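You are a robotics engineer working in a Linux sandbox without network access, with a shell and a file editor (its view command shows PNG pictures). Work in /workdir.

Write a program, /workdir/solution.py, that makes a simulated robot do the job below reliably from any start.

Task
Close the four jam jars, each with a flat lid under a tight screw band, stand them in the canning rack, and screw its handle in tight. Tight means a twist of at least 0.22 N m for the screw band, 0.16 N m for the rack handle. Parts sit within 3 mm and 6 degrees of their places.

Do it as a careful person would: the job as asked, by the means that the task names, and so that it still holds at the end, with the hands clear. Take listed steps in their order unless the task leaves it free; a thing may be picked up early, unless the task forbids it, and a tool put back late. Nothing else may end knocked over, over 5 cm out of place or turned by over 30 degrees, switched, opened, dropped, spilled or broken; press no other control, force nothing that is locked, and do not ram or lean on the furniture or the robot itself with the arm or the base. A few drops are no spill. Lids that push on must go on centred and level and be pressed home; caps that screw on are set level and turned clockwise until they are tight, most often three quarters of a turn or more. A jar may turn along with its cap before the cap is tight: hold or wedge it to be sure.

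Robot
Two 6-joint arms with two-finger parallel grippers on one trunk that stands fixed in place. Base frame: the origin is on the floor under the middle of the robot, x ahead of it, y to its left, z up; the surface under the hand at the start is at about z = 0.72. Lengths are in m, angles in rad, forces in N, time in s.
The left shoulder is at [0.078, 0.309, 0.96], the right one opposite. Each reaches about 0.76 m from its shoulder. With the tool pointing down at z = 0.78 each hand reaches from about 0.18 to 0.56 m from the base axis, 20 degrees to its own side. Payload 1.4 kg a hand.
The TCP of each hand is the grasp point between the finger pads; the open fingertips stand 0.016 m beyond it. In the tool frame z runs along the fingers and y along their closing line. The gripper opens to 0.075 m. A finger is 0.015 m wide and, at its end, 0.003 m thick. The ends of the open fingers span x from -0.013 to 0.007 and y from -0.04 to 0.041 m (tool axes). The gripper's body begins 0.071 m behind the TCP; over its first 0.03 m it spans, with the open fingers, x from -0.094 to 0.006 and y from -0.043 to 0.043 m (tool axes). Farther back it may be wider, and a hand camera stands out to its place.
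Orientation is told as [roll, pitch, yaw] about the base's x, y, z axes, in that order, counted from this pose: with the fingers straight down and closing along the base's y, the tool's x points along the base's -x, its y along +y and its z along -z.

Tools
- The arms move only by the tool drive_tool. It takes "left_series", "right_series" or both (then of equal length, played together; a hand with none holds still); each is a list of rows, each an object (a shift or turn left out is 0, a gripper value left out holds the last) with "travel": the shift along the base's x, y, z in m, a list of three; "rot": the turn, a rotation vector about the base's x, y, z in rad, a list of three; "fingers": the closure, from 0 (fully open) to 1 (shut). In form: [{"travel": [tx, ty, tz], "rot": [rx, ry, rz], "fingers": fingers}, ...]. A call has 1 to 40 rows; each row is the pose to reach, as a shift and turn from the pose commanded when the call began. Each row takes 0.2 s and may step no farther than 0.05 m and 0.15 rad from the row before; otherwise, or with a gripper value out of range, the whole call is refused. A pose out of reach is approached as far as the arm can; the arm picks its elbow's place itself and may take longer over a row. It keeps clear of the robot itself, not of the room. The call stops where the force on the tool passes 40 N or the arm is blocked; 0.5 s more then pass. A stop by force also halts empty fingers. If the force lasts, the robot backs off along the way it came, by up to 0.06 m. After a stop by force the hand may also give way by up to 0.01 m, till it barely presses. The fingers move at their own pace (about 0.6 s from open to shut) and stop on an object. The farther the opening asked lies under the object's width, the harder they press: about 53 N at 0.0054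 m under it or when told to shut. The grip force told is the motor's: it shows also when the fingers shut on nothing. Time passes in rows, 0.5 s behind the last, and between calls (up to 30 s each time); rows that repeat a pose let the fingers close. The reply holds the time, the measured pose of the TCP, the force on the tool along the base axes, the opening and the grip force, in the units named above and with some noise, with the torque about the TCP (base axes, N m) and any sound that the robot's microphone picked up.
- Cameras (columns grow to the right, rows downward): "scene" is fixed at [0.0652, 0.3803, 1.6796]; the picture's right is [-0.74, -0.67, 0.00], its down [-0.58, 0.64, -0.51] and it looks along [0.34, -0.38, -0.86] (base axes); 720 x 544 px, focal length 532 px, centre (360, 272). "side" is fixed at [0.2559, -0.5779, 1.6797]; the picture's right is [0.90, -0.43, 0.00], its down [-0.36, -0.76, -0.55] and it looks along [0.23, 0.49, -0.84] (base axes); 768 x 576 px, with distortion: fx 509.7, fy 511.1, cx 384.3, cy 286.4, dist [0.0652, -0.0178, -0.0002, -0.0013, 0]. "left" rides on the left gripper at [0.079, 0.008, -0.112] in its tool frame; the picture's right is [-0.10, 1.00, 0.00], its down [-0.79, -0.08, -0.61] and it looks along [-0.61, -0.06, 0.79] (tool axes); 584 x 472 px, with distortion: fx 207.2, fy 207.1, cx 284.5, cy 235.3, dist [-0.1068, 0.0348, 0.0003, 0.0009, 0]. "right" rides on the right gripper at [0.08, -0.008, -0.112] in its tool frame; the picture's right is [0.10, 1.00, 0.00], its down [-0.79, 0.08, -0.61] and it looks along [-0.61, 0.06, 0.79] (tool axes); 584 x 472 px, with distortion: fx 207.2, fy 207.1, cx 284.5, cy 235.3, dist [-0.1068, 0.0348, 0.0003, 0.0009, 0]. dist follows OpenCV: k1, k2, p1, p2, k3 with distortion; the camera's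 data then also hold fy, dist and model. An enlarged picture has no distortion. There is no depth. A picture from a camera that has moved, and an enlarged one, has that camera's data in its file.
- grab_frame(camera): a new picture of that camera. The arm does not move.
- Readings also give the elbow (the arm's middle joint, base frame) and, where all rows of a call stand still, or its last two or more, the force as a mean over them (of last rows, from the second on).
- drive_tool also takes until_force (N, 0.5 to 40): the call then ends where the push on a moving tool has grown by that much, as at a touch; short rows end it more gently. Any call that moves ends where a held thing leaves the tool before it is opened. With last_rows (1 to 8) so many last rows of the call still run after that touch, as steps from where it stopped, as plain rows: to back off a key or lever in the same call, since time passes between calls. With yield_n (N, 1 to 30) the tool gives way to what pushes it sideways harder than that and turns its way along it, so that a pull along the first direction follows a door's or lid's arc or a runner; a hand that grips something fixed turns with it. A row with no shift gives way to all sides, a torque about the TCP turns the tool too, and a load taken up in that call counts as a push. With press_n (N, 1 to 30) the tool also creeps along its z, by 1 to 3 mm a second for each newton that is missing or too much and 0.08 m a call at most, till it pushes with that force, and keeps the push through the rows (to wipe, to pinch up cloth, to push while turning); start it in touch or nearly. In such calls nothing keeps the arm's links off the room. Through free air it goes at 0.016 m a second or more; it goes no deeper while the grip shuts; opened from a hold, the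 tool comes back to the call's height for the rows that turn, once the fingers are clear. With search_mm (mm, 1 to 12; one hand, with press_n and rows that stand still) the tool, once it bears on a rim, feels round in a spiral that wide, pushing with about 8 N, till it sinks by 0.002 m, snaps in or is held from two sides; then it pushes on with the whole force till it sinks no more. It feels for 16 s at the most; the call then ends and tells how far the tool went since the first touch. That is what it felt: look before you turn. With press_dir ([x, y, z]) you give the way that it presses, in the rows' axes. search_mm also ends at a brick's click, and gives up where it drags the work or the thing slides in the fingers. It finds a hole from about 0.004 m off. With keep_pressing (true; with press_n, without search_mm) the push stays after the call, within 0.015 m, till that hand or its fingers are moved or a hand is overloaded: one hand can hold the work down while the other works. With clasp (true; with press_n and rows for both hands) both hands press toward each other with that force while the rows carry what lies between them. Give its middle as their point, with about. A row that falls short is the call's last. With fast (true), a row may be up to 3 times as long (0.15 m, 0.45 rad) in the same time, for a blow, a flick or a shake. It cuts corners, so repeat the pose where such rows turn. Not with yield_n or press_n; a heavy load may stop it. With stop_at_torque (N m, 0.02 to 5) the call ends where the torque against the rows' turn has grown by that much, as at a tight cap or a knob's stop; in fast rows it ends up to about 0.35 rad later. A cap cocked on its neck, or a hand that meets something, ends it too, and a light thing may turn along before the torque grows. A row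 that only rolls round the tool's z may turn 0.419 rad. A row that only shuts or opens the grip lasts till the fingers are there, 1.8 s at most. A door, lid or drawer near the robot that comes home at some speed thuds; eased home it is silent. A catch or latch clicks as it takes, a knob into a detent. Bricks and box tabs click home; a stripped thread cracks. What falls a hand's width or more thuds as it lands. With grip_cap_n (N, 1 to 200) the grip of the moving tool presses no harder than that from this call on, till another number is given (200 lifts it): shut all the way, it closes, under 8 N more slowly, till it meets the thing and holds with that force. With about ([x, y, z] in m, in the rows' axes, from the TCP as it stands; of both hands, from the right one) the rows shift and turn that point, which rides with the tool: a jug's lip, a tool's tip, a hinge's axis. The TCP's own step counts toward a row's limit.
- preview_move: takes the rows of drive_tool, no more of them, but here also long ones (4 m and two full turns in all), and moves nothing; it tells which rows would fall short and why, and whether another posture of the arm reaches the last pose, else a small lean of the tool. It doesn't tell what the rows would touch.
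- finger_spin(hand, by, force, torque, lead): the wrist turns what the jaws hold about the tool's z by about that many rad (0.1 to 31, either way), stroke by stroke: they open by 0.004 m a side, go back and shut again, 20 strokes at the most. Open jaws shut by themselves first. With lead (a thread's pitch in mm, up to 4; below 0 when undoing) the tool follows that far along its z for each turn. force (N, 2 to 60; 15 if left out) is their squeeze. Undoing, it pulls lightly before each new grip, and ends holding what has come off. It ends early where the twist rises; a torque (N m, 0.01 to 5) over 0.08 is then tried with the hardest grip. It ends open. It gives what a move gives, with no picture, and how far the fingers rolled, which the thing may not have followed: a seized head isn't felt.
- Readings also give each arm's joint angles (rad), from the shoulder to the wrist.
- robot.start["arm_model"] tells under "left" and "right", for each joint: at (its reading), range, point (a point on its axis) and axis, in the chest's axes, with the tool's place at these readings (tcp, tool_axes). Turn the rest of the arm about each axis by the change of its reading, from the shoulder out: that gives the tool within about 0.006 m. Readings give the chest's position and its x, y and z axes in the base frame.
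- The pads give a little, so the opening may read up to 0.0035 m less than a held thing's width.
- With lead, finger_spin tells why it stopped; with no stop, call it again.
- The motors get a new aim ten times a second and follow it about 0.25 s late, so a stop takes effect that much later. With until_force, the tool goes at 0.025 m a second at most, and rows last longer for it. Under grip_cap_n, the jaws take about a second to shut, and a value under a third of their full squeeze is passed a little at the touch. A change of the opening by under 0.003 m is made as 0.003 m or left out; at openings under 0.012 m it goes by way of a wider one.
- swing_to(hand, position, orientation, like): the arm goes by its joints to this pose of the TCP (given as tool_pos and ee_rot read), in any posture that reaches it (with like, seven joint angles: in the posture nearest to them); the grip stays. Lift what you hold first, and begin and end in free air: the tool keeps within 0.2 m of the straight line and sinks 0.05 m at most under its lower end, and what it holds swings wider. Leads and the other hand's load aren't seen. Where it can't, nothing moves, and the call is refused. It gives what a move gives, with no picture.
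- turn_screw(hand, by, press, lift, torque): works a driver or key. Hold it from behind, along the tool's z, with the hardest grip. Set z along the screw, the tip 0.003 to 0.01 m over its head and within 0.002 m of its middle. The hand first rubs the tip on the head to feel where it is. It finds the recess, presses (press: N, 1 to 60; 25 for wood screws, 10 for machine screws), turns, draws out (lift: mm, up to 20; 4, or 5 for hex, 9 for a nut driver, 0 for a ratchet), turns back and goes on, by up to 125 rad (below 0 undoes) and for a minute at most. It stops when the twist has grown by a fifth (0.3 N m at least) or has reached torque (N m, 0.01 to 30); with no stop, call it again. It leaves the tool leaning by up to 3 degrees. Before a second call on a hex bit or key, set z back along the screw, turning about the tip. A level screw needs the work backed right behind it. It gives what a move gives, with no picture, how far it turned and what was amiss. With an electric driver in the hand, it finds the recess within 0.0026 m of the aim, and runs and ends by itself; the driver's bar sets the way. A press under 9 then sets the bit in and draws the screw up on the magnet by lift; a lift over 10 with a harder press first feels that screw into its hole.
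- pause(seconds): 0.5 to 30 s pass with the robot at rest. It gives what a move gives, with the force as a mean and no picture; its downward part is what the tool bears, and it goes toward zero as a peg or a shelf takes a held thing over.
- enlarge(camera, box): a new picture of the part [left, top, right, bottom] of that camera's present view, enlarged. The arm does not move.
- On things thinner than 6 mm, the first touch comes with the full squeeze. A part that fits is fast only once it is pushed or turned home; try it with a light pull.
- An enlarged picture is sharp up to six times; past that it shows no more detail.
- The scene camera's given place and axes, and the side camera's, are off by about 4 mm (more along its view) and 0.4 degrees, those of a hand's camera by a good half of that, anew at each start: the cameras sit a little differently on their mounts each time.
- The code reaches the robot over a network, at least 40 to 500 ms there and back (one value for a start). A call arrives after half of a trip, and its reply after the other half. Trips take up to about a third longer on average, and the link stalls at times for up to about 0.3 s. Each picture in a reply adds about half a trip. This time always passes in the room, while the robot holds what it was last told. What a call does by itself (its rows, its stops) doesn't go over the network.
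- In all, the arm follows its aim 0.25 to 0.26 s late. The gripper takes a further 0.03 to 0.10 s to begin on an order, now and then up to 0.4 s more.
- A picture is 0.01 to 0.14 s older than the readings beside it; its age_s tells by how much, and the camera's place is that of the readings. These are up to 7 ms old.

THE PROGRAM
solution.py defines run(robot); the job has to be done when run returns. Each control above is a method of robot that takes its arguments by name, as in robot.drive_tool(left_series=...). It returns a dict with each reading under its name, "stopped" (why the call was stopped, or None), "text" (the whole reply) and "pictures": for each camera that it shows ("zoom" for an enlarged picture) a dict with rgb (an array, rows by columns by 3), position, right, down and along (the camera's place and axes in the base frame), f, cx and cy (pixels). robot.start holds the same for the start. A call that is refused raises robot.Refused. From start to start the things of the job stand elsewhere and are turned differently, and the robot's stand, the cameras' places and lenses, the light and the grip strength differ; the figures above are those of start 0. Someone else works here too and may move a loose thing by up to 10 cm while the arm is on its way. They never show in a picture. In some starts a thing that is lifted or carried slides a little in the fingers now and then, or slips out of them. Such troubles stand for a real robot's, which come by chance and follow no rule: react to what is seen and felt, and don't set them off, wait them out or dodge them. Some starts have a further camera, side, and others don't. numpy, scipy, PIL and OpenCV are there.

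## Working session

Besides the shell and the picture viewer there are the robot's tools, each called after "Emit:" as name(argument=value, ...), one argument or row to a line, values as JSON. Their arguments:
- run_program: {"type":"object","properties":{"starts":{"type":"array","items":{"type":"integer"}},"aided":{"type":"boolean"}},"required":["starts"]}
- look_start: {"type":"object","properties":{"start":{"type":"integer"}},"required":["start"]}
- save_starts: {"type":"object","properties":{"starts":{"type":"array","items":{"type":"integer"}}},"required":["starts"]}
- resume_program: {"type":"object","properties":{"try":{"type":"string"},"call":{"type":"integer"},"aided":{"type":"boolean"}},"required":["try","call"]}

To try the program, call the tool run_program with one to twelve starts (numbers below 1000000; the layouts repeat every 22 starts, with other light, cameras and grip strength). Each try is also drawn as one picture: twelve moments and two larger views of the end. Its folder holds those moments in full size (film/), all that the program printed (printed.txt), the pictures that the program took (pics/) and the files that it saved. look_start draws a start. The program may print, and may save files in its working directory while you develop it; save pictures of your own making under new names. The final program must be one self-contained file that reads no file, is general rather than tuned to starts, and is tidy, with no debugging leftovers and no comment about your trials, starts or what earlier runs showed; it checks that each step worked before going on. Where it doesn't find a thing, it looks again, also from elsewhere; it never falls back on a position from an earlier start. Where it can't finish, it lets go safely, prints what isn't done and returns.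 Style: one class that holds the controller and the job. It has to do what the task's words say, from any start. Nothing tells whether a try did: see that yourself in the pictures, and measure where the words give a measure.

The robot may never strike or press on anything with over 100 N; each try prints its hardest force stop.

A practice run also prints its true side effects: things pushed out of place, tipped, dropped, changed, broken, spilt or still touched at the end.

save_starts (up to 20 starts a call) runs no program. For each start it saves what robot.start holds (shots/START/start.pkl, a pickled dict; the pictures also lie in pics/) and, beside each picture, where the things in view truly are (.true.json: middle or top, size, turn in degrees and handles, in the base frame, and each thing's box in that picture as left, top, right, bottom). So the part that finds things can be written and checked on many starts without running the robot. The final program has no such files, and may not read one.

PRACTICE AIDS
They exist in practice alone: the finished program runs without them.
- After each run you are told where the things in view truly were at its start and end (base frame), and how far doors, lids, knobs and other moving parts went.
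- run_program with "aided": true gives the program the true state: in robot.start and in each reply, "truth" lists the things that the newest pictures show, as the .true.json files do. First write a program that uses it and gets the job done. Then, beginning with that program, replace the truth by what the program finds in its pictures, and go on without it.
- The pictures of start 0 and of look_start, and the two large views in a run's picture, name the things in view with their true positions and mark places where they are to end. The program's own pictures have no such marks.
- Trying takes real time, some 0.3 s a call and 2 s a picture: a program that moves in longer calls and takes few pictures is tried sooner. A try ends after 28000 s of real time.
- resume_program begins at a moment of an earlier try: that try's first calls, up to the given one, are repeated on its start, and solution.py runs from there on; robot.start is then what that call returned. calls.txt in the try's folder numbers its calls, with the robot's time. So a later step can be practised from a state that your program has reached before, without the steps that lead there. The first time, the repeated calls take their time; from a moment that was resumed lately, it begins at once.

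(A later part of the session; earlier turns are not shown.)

```bash
cd /workdir; ls; wc -l src/*
```

```text
K.pkl
all.py
b.sh
body.pkl
cal.pkl
ck_handle.pkl
ck_racked.pkl
data.pkl
dd.py
dev.py
ed.py
ex
hl.sh
jars.pkl
lab.pkl
lab.py
lab2.py
lg.py
lg2.py
m0.pkl
m1.pkl
m1.txt
m2.txt
mock.py
mont.py
off.py
p1.py
p2.py
pics
pp.pkl
prof.py
runs
sh.py
shots
solution.py
src
src_c7
start0
state.pkl
t1.py
t10.py
t11.py
t12.py
t13.py
t14.py
t15.py
t16.py
t17.py
t18.py
t19.py
t2.py
t20.py
t21.py
t22.py
t23.py
t24.py
t25.py
t26.py
t27.py
t28.py
t29.py
t3.py
t30.py
t31.py
t32.py
t33.py
t34.py
t35.py
t36.py
t37.py
t38.py
t39.py
t4.py
t40.py
t41.py
t42.py
t43.py
t44.py
t45.py
t46.py
t47.py
t48.py
t49.py
t5.py
t50.py
t6.py
t7.py
t8.py
t9.py
v
v007.pkl
vis.py
   77 src/a_geom.py
  238 src/b_see.py
   47 src/c_shapes.py
  215 src/d_arm.py
  223 src/e_world.py
  118 src/e_z_find.py
  133 src/f_ctl.py
   85 src/g_cal.py
   49 src/h_plan.py
  155 src/h_see.py
  262 src/i_pick.py
  272 src/j_job.py
 1874 total
```

```bash
cd /workdir; cat src/j_job.py
```

```text
    # ---- the job

    def worker(self, thing):
        """The arm that turns an upright thing best, and its longest stroke."""
        strokes = [(arm, self.strokes(arm, thing)[1]) for arm in self.arms]
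        return max(strokes, key=lambda found: found[1] - 3 * dist(found[0].shoulder, thing.place))

    def side_for(self, jar):
        """The side to close a jar on: two go to each, as the lids do."""
        return 1 if sum(other.place[1] > jar.place[1] for other in self.parts("jar")) < 2 else -1

    def on_bench(self, jar):
        x, y, z = jar.place
        placed = z < 0.761 and 0.26 < x < 0.41 and (jar.stage > BARE or self.side_for(jar) * (y + 0.04) > 0.1)
        return jar.upright and placed and self.worker(jar)[1] > 2.0

    def bench(self, jar):
        """Stands a jar where it can be worked on from above."""
        places, free = self.free_spots(jar)
        side = self.side_for(jar)
        merit = np.minimum(free, 0.08) - 0.2 * np.abs(places[:, 0] - 0.32) - 0.08 * np.abs(places[:, 1] - 0.3 * side + 0.04)
        merit -= side * (places[:, 1] + 0.04) < 0.115
        goal = frame(places[np.argmax(merit)] + (TABLE_Z + 0.033) * UP, np.eye(3))
        arm = self.fetch([jar], goal)
        if arm:
            self.put(arm, goal)

    def cover(self, jar):
        """Lays the next part on a jar: first a lid, then a band."""
        kind, seat = ("lid", LID_SEAT) if jar.stage == BARE else ("band", BAND_START)
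        goal, parts = shifted(jar.pose, (seat + 0.0075) * UP), self.parts(kind)
        if not parts:
            raise Trouble(f"no {kind} is seen")
        part = min(parts, key=lambda part: dist(part.place, goal[:3, 3]))
        if part in self.obstacles() and dist(part.place, goal[:3, 3]) < 0.03:
            arm = self.worker(jar)[0]
            self.park(self.other(arm))
            self.stow(arm)
            self.square(arm, jar, part)
        else:
            beside = [part for part in parts if (part.place[1] + 0.04) * (jar.place[1] + 0.04) > 0]
            in_hand = [part for part in parts if part not in self.obstacles()]
            arm = self.fetch(in_hand or (self.troubles < 2 and beside) or parts, goal, jar)
            if not arm:
                return
            if kind == "band":
                self.thread(arm, jar)
            else:
                self.hover(arm, shifted(self.bring(arm, goal, 0.0, jar), (0.0095 - arm.pinch.depth) * UP))
            part = self.release(arm, arm.pinch.width + 0.014)
        for squeezes in range(4):
            self.sight(part, arm)
            off = part.place - jar.place - seat * UP
            if dist(off[:2]) < 0.0018 and off[2] < 0.003 and between(part.axis, UP) < 0.08:
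                self.things.remove(part)
                jar.stage, jar.cap = jar.stage + 1, seat
                return
            if dist(off[:2]) > 0.009 or squeezes == 3:
                raise Trouble(f"the {kind} doesn't sit on its jar")
            self.square(arm, jar, part)

    def thread(self, arm, jar):
        """Sets the band in the hand on a jar's thread: tilted, its low side catches the neck, then it is levelled."""
        for _ in range(4):
            goal = shifted(self.bring(arm, shifted(jar.pose, (BAND_START + 0.0075) * UP), 0.002, jar), -0.0075 * UP)
            plans = []
            for way in unit((goal @ inverse(arm.grip))[:3, 0] * [1, 1, 0]) * [[1], [-1]]:
                level = shifted(goal, 0.0015 * UP - 0.0025 * way)
                tilted = turned(level, 0.26 * np.cross(UP, way), level[:3, 3] + 0.0263 * way - 0.007 * UP)
                ease = self.ease(arm, tilted @ inverse(arm.grip), arm.gap, self.obstacles(jar))
                plans.append((min(ease, 0.6), way, tilted, level))
            _, way, tilted, level = max(plans, key=first)
            start, grip = shifted(tilted, 0.006 * way + 0.012 * UP), arm.grip
            self.guide(arm, [start], 0.3)
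            self.settle(arm, start @ inverse(grip), grip[:3, 3], (0.0012, 0.0012, 0.0012))
            self.guide(arm, [shifted(tilted, 0.006 * way), tilted, level, shifted(goal, -0.001 * way - 0.002 * UP)], 0.1)
            self.check_grip(arm)
            band = arm.pose @ arm.grip
            if band[2, 3] < goal[2, 3] + 0.0013 and between(grip[:3, 2], arm.grip[:3, 2]) < 0.08:
                return self.guide(arm, [shifted(band, max(goal[2, 3] - band[2, 3], 0) * UP)], 0.1)
            self.guide(arm, [shifted(band, 0.015 * UP)], 0.1)
        raise Trouble("the band doesn't go over the jar's neck")

    def square(self, arm, jar, part):
        """Centres a lid or a band by squeezing it together with the glass under it, which is as wide."""
        pinch = part.pinch._replace(height=0.012 if part.kind == "band" else 0.026, depth=0.012, tilt=0.3)
        hands = jar.pose @ grips(pinch).reshape(-1, 4, 4)
        ease = self.ease(arm, hands, OPEN, self.obstacles(jar, part))
        along = np.abs(hands[:, :2, 1] @ unit(part.place[:2] - jar.place[:2]))
        hand = hands[np.argmax(np.where(ease > 0, 0.3 * ease + along - 2 * hands[:, 2, 2], -np.inf))]
        self.travel(arm, shifted(hand, 0.05 * UP), OPEN)
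        self.glide(arm, hand, 0.25)
        self.settle(arm, hand, (0, 0, 0), (0.0015, 0.0015, 0.0015))
        self.fingers(arm, 0, 7)
        closing = arm.pose[:3, 1] * [1, 1, 0]
        jar.pose = shifted(jar.pose, closing * (closing @ (arm.place - jar.place)))
        part.pose = shifted(part.pose, closing * (closing @ (arm.place - part.place)))
        self.fingers(arm, OPEN)
        self.glide(arm, shifted(hand, 0.05 * UP))

    def screw_on(self, jar):
        """Runs the band down its thread, then tightens it while the other hand holds the glass."""
        arm = self.worker(jar)[0]
        self.stow(self.other(arm))
        for _ in range(9):
            stroke = self.regrip(arm, jar)
            if jar.screwed > BAND_TURN and jar.cap < BAND_SEAT + 0.004:
                return self.tighten(arm, jar)
            stroke = min(stroke, max(BAND_TURN - jar.screwed + 0.1, 1.0))
            self.turn(arm, jar.place, stroke, 11)
            jar.screwed += stroke
        raise Trouble("the band doesn't go down its thread")

    def tighten(self, arm, jar):
        """Lifts a jar by its band, takes the glass with the other hand and twists the two against each other."""
        spot, helper, back = jar.pose, self.other(arm), frame(-0.06 * UP, np.eye(3))
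        hand, side = self.meeting(arm)
        self.travel(arm, hand)
        self.check_grip(arm)
        self.travel(helper, side @ back, OPEN)
        side = arm.pose @ inverse(hand) @ side
        try:
            self.glide(helper, side, 0.25)
            self.settle(helper, side, (0, 0, 0), (0.002, 0.002, 0.002))
            self.fingers(helper, 0)
            twist = self.strain(arm, BAND_TWIST) if abs(helper.gap - PINCH["jar"].width) < 0.004 else 0.0
        finally:
            self.relax(arm)
            self.fingers(helper, OPEN)
            self.glide(helper, helper.pose @ back)
        self.park(helper)
        jar.tight = twist > 0.33
        if jar.tight:
            arm.grip, jar.cap = arm.grip @ frame((jar.cap - BAND_SEAT) * UP, np.eye(3)), BAND_SEAT
        else:
            jar.screwed = BAND_TURN - np.pi
        self.put(arm, spot)

    def rack_jar(self, jars):
        """Stands one of the jars in the farthest free ring."""
        seats = [self.rack.pose @ frame(ring + 0.033 * UP, np.eye(3)) for ring in RINGS]
        standing = [jar for jar in self.parts("jar") if jar not in jars]
        free = [seat for seat in seats if all(dist(seat[:3, 3], jar.place) > 0.03 for jar in standing)]
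        goal = max(free, key=lambda seat: seat[0, 3])
        arm = self.fetch(jars, goal, self.rack)
        if arm:
            goal = self.insert(arm, self.bring(arm, goal, 0.035, self.rack), 0.035, 0.009)
            self.guide(arm, [shifted(goal, -0.001 * UP)], 0.15)
            self.sight(self.release(arm), arm)

    def racked(self, jar):
        off = carry(self.rack.pose, RINGS + 0.033 * UP) - jar.place
        return jar.upright and np.linalg.norm(off / [0.02, 0.02, 0.008], axis=1).min() < 1

    def mounted(self, handle):
        off = handle.place - self.rack.place - HANDLE_SEAT * UP
        centred_on_rack = dist(off / [0.012, 0.012, 0.012]) < 1 or handle.screwed > 2 * np.pi
        return handle in self.obstacles() and handle.upright and centred_on_rack

    def mount(self, handle):
        """Stands the handle on the rack's stud."""
        seat = shifted(self.rack.pose, HANDLE_START * UP)
        arm = self.fetch([handle], seat, self.rack)
        if arm:
            self.stow(self.other(arm))
            seat = self.bring(arm, seat, 0.04)
            self.gauge(arm)
            self.insert(arm, seat, 0.015, 0.008)
            self.guide(arm, [shifted(arm.pose @ arm.grip, (seat - arm.pose @ arm.grip)[2, 3] * UP)], 0.1)
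            self.release(arm).pose = seat
            self.sight(handle, arm)

    def screw_in(self, handle):
        """Turns the handle down its thread, and on until it resists two short turns in a row."""
        arm = self.worker(handle)[0]
        for _ in range(24):
            stroke = self.regrip(arm, handle)
            stuck = self.turn(arm, handle.place, stroke, 12, 0.35)
            handle.tight = stuck and all(self.turn(arm, handle.place, 0.09, 12) for _ in range(2))
            handle.screwed += stroke
            height = max(HANDLE_START - HANDLE_PITCH * handle.screwed / (2 * np.pi), HANDLE_SEAT)
            self.release(arm).pose = frame(np.r_[handle.place[:2], RACK_Z + height], np.eye(3))
            if handle.tight:
                return self.sight(handle, arm)
        raise Trouble("the handle doesn't get tight")

    def undone(self):
        """What is still to do, in words."""
        jars, handles = self.parts("jar"), self.parts("handle")
        closed, racked = sum(jar.tight for jar in jars), sum(self.racked(jar) for jar in jars)
        fast = any(handle.tight and self.mounted(handle) for handle in handles)
        return [words for words, left in ((f"{4 - closed} jars aren't closed tight", closed < 4),
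                                          (f"{4 - racked} jars aren't in the rack", racked < 4),
                                          ("the handle isn't screwed in tight", not fast)) if left]

    def steps_left(self):
        """The steps that may be taken next, each with its thing, the most fitting first."""
        jars = sorted(self.parts("jar"), key=lambda jar: (not jar.upright, jar.place[0]))
        open_jars = [jar for jar in jars if not jar.tight]
        ready = sorted(filter(self.on_bench, open_jars), key=lambda jar: -jar.stage)
        loose = [jar for jar in jars if not self.racked(jar)]
        if open_jars:
            return ([(self.bench, jar) for jar in open_jars if jar not in ready]
                    + [(self.screw_on if jar.stage == BANDED else self.cover, jar) for jar in ready])
        if self.missing("jar"):
            raise Trouble("a jar isn't seen")
        if loose:
            return [(self.rack_jar, loose)]
        if self.missing("handle"):
            raise Trouble("the handle isn't seen")
        return [(self.screw_in if self.mounted(handle) else self.mount, handle) for handle in self.parts("handle")]

    def next_step(self):
        """Takes the first step that is within reach."""
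        *steps, (last, thing) = self.steps_left()
        for step, other in steps:
            with suppress(OutOfReach):
                return step(other)
        return last(thing)

    def recover(self):
        """Takes the hands clear after a step that failed; what is being carried stays in them."""
        for arm in self.arms:
            self.relax(arm)
            self.call("pause", seconds=0.5)
            if arm.held and abs(arm.gap - arm.pinch.width) > 0.004:
                arm.held = None
            if arm.held and dist((arm.pose @ arm.grip)[:3, 3], arm.held.place) < 0.01:
                self.release(arm)
            elif arm.place[2] < 0.88:
                if not arm.held:
                    self.fingers(arm, OPEN if arm.gap > 0.02 else 0.05)
                self.rise(arm, 0.04)
        for arm in self.arms:
            self.park(arm)

    def work(self):
        """Does the job, and takes it up again after each step that fails; tells what is left undone."""
        left, steps = self.undone(), 0
        while self.troubles < 7 and steps < 150:
            try:
                self.recover()
                if not all(arm.ready for arm in self.arms):
                    self.prepare()
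                self.survey()
                if not self.undone():
                    return []
                while self.undone() and steps < 150:
                    steps += 1
                    self.next_step()
                    if self.undone() != left:
                        left, self.troubles = self.undone(), 0
            except (Trouble, self.robot.Refused) as trouble:
                print("Trying again:", trouble)
                self.troubles += 1
        self.let_go()
        return self.undone()

    def let_go(self):
        """Puts down what the hands still hold and takes them clear."""
        for arm in self.arms:
            for step in (self.stow, self.relax, self.park):
                try:
                    step(arm)
                except (Trouble, self.robot.Refused) as trouble:
                    print("While letting go:", trouble)


def run(robot):
    undone = Canner(robot).work()
    print("Not done: " + "; ".join(undone) if undone else "Done.")
```

```bash
cd /workdir; cat src/i_pick.py
```

```text
    # ---- planning

    def ease(self, arm, poses, gap, things):
        """How easily the hand takes each pose and leaves it again: 1 is freely, under 0 not at all."""
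        flat = poses.reshape(-1, 4, 4)
        ease, balls = np.full(len(flat), 1.1), hand_balls(gap)
        for rise in (0.0, 0.05, 0.02):
            able = np.flatnonzero(ease > 0)
            stops = frame(flat[able, :3, 3] + way_out(flat[able]) * rise, flat[able, :3, :3])
            joints = arm.joints_for(stops)
            room = arm.room(joints)
            ease[able] = np.min([ease[able], (room - 0.06) / 0.4, 1 + 0.1 * room], 0)
            keep = ease[able] > 0
            if not keep.any():
                break
            free = clearance(stops[keep], balls, things) + 0.001 + 0.0007 * self.troubles
            ease[able[keep]] = np.min([ease[able[keep]], free / 0.01, arm.body_room(joints[keep]) / 0.015], 0)
        return ease.reshape(poses.shape[:-2])

    def comfort(self, arm, thing, pose, *left_out):
        """How well each grip suits a thing at a pose: the easier and the more upright the better."""
        local = grips(thing.pinch)
        hands = pose @ local
        ease = self.ease(arm, hands, thing.pinch.gap, self.obstacles(thing, *left_out))
        lean, roll = np.arccos(-hands[..., 2, 2].clip(-1, 1)), np.abs(hands[..., 2, 1])
        return np.where(ease > 0, ease - 0.6 * lean - roll - 0.5 * endwise(local), -np.inf)

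    def free_spots(self, thing):
        """Places on the table before the robot, and how far each is from everything else."""
        x, y = np.meshgrid(np.arange(0.29, 0.39, 0.02), np.arange(-0.46, 0.29, 0.02))
        places = np.stack([x, y, TABLE_Z + 0.01 + 0 * x], -1).reshape(-1, 3)
        free = np.min([other.distance(places) + 0.03 * (other.kind in ("board", "rack"))
                       for other in self.things if other is not thing], 0)
        return places * [1, 1, 0], free

    def rests(self, thing):
        """Poses in which a thing can be put down on the way, to be taken anew."""
        places, free = self.free_spots(thing)
        merit = np.minimum(free, 0.12) - 0.3 * np.abs(places[:, 0] - 0.33)
        spots = [places[np.argmax(merit - 0.4 * np.abs(places[:, 1] - y))] for y in (-0.3, -0.15, 0.0, 0.15, 0.3)]
        return [frame(spot + (TABLE_Z + height) * UP, rot(tilt * heading(bearing)))
                for spot in spots for height, tilt in RESTING[thing.kind]
                for bearing in (AROUND[::6] if tilt else AROUND[:1])]

    def route(self, thing, goal, *left_out, stops=0):
        """How best to take a thing to a goal with so many stops: (merit, arm, pose of the hand, first stop)."""
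        best, vias = (-np.inf, None, None, None), self.rests(thing) if stops else []
        ahead = {arm: self.comfort(arm, thing, goal, *left_out).max(1) for arm in self.arms}
        ends = [(goal, ahead, np.inf)]
        resting = [{arm: self.comfort(arm, thing, via).max(1) for arm in self.arms} for via in vias]
        for _ in range(stops):
            ends = [(via, here, max(min(np.minimum(here[arm], there[arm]).max(), onward)
                                    for _, there, onward in ends for arm in self.arms))
                    for via, here in zip(vias, resting)]
        for arm in self.arms:
            taking = self.comfort(arm, thing, thing.pose)
            for end, there, onward in ends:
                legs = np.array(np.broadcast_arrays(taking, there[arm][:, None], min(onward, 1.1)))
                merit = legs.min(0) + 0.2 * legs.sum(0) + self.random.normal(0, 0.03 * self.troubles, taking.shape)
                if merit.max() > best[0]:
                    hand = thing.pose @ grips(thing.pinch)[np.unravel_index(np.argmax(merit), merit.shape)]
                    best = (merit.max(), arm, hand, end)
        return best

    # ---- picking and placing

    def fetch(self, things, goal, *left_out):
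        """Picks up the handiest of some things for a goal and gives the arm; None if it was only relayed."""
        for arm in self.arms:
            if arm.held in things:
                return arm
        for stops in range(3):
            plans = [(*self.route(thing, goal, *left_out, stops=stops), thing) for thing in things]
            merit, arm, hand, end, thing = max(plans, key=lambda plan: plan[0])
            if merit > -np.inf:
                self.take(arm, thing, hand)
                return self.put(arm, end) if stops else arm
        raise OutOfReach(f"no {things[0].kind} is within reach")

    def take(self, arm, thing, hand):
        """Looks at a thing from close by and picks it up."""
        self.park(self.other(arm))
        self.stow(arm)
        turn = (inverse(thing.pose) @ hand)[:3, :3]
        for _ in range(3):
            self.travel(arm, shifted(hand, 0.04 * way_out(hand)), thing.pinch.gap)
            expected = thing.pose
            self.sight(thing, arm)
            hand = thing.pose @ grips(thing.pinch, turn)
            if dist(thing.place, expected[:3, 3]) < 0.008 and between(thing.axis, expected[:3, 2]) < 0.15:
                return self.grasp(arm, thing, hand)
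            if self.ease(arm, hand, thing.pinch.gap, self.obstacles(thing)) <= 0:
                break
        raise Trouble(f"the {thing.kind} isn't where it was")

    def grasp(self, arm, thing, hand):
        pinch = thing.pinch
        if endwise(inverse(thing.pose) @ hand):
            pinch = pinch._replace(width=pinch.length)
        self.glide(arm, hand, 0.25)
        self.settle(arm, hand, (0, 0, pinch.depth), (0.0015, 0.0015, 0.0015))
        if thing.kind == "lid" and pinch.depth > 0.0125:
            self.glide(arm, shifted(arm.pose, -0.003 * UP), 0.1)
        self.fingers(arm, 0, pinch.force)
        if abs(arm.gap - pinch.width) > 0.004:
            raise Trouble(f"the fingers missed the {thing.kind}")
        arm.held, arm.pinch, arm.grip = thing, pinch, centred(inverse(arm.pose) @ thing.pose)

    def bring(self, arm, goal, rise, target=None):
        """Takes what is in the hand high over a goal, and sees how it lies and where the goal's target is."""
        hands = spun(goal, AROUND) @ inverse(arm.grip)
        ease = self.ease(arm, hands, arm.pinch.gap, self.obstacles(target))
        if ease.max() <= 0:
            raise Trouble(f"no room to put the {arm.held.kind}")
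        best = np.argmax(np.where(ease > 0, ease - np.abs(hands[:, 2, 1]) - 0.6 * hands[:, 2, 2], -np.inf))
        goal = spun(goal, AROUND[best])
        aside = -0.02 * hands[best, :3, 0] * [1, 1, 0] * (target is not None and target.kind == "jar")
        self.travel(arm, shifted(hands[best], aside + (rise + 0.025) * UP))
        self.check_grip(arm)
        if not target:
            return goal
        before = target.pose
        self.sight(target, arm)
        if dist(target.place, before[:3, 3]) > 0.012:
            raise Trouble(f"the {target.kind} isn't where it was")
        return target.pose @ inverse(before) @ goal

    def guide(self, arm, stops, pace):
        """Takes what the hand holds through these poses."""
        hands = [arm.pose, *(stop @ inverse(arm.grip) for stop in stops)]
        self.move(arm, np.vstack([self.line(arm, a, b) for a, b in zip(hands, hands[1:])]), pace)

    def hover(self, arm, pose):
        """Comes down to a pose with what the hand holds, and gets its lower end exactly there."""
        self.guide(arm, [shifted(pose, 0.012 * UP), pose], 0.2)
        self.centre(arm, pose)

    def centre(self, arm, pose):
        self.settle(arm, pose @ inverse(arm.grip), carry(arm.grip, arm.held.foot), (0.0005, 0.0005, 0.0015))

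    def put(self, arm, goal):
        """Sets what the hand holds down on the table."""
        goal = self.bring(arm, goal, 0.004)
        self.guide(arm, [shifted(goal, 0.016 * UP), shifted(goal, 0.004 * UP)], 0.2)
        self.guide(arm, [shifted(goal, -0.001 * UP)], 0.1)
        thing = self.release(arm)
        thing.pose = frame(np.r_[thing.place[:2], goal[2, 3]], goal[:3, :3])
        self.sight(thing, arm)

    def stow(self, arm):
        """Frees the hand of what it holds, in whichever way that can be put down."""
        if arm.held:
            self.put(arm, max(self.rests(arm.held), key=lambda rest: rest[2, 2] + 9 * self.ease(
                arm, spun(rest, AROUND) @ inverse(arm.grip), arm.pinch.gap, self.obstacles()).max().clip(-1, 0.3)))

    def insert(self, arm, goal, rise, sink, pecks=7):
        """Lowers what the hand holds so far from over a goal; where it lands on a rim, it tries a little aside."""
        self.hover(arm, shifted(goal, rise * UP))
        for aside in PECKS[:pecks]:
            over = shifted(goal, aside + rise * UP)
            if aside.any():
                self.guide(arm, [over], 0.1)
                self.centre(arm, over)
            self.guide(arm, [shifted(over, -(sink + 0.005) * UP)], 0.1)
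            if (arm.pose @ arm.grip)[2, 3] < over[2, 3] - sink:
                return shifted(goal, aside)
            self.guide(arm, [over], 0.1)
        raise Trouble(f"the {arm.held.kind} doesn't go in")

    def relax(self, arm):
        if arm.bend.any():
            self.move(arm, [arm.joints], 0.5)

    def release(self, arm, gap=None):
        """Opens the fingers and takes the hand up and away; gives what it held."""
        self.relax(arm)
        thing, arm.held = arm.held, None
        thing.pose = arm.pose @ arm.grip
        self.stand(thing)
        self.fingers(arm, gap or arm.pinch.gap)
        self.glide(arm, shifted(arm.pose, 0.035 * way_out(arm.pose)))
        return thing

    # ---- screwing

    def strokes(self, arm, thing):
        """The best pose to take an upright thing in for a clockwise stroke, and how long that stroke is."""
        hands = thing.pose @ grips(thing.pinch._replace(tilt=0.8))
        ease = self.ease(arm, hands, thing.pinch.gap, self.obstacles(thing))
        ahead = np.minimum.accumulate([np.roll(ease, k, 1) for k in range(26)])
        steps = np.sum(ahead > 0, 0) - 1
        merit = steps + 0.1 * ahead.clip(0).sum(0) - 15 * np.arccos(-hands[..., 2, 2].clip(-1, 1))
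        best = np.unravel_index(np.argmax(np.where(steps > 0, merit, -np.inf)), merit.shape)
        return hands[best], max(steps[best], 0) * STEP

    def regrip(self, arm, thing):
        """Takes an upright thing, turned back as far as the arm allows; gives the stroke that is free."""
        if arm.held:
            self.release(arm)
        hand, stroke = self.strokes(arm, thing)
        if not stroke:
            raise Trouble(f"no room to turn the {thing.kind}")
        self.take(arm, thing, hand)
        return stroke

    def turn(self, arm, seat, by, push, step=np.pi):
        """Turns what the hand holds clockwise about an upright axis, in steps; tells if the hand is held back.

        The wrist is a spring: where it lags behind its aim by LAG, it twists with a quarter of a newton metre.
        """
        self.move(arm, [arm.joints], 0.5, push=push)
        start = arm.pose @ arm.grip
        start = frame(np.r_[seat[:2], start[2, 3]], align(start[:3, 2], UP) @ start[:3, :3])
        path = arm.joints_for(spun(start, np.linspace(0, -by, 2 + int(by / 0.1))) @ inverse(arm.grip))
        path = path[np.cumprod((arm.room(path) > 0.05) & (arm.body_room(path) > -0.005)) > 0]
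        for piece in np.array_split(path, max(1, round(len(path) * 0.1 / step))) if len(path) else []:
            self.move(arm, piece, 0.8, push=push)
            if self.lag(arm, piece[-1]) > LAG:
                return True
        return False

    @staticmethod
    def lag(arm, joints):
        return rotvec(arm.pose[:3, :3] @ arm.pose_at(joints)[:3, :3].T)[2]

    def meeting(self, arm):
        """Poses for the hand that holds a jar by its band and for the other one to hold its glass."""
        helper, count = self.other(arm), 40000
        low, high = [0.3, -0.2, 0.81, -0.4, -0.4, 0, 0, 1.4], [0.42, 0.2, 0.95, 0.4, 0.4, 6.3, 6.3, 1.75]
        *place, pitch, roll, spin, around, tilt = np.random.default_rng(0).uniform(low, high, (count, 8)).T
        jars = frame(np.transpose(place), euler("XYZ", pitch, roll, spin))
        turns = hand_turn(around, np.where(np.arange(count) % 2, tilt, -tilt))
        sides = jars @ frame(-0.008 * UP - turns @ [-0.001, 0, 0.003], turns)
        stops = [(helper, sides), (arm, jars @ inverse(arm.grip)), (arm, spun(jars, -0.5) @ inverse(arm.grip)),
                 (helper, sides @ frame(-0.06 * UP, np.eye(3)))]
        able, ease = np.arange(count), np.ones(count)
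        for hand, poses in stops:
            ease[able] = np.minimum(ease[able], (hand.room(hand.joints_for(poses[able])) - 0.1) / 0.25)
            able = able[ease[able] > 0]
        for hand, poses in stops:
            free = clearance(poses[able], self.bulk(hand), self.obstacles())
            free = np.minimum(free, hand.body_room(hand.joints_for(poses[able])))
            ease[able] = np.minimum(ease[able], (free - 0.01) / 0.015)
        for _, poses in stops[1:3]:
            free = clearance(arm.pose @ inverse(poses[able]) @ sides[able], hand_balls(OPEN), [arm], floor=-1.0)
            ease[able] = np.minimum(ease[able], (free - 0.008) / 0.012)
        merit = np.where(ease > 0, ease - 6 * jars[:, 2, 3] - 0.8 * np.hypot(pitch, roll), -np.inf)
        best = int(np.argmax(merit))
        if ease[best] <= 0:
            raise Trouble("no room for both hands")
        return stops[1][1][best], sides[best]

    def strain(self, arm, twist):
        """Twists what the hand holds until it turns no more; gives the twist that the wrist then bears."""
        for _ in range(14):
            before = arm.pose
            self.move(arm, [arm.joints], 0.3, twist=twist)
            axis = (arm.pose @ arm.grip)[:3, 2]
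            if abs(rotvec(arm.pose[:3, :3] @ before[:3, :3].T) @ axis) < 0.005 or arm.room(arm.joints) < 0.15:
                break
        return float(arm.torque @ axis)
```

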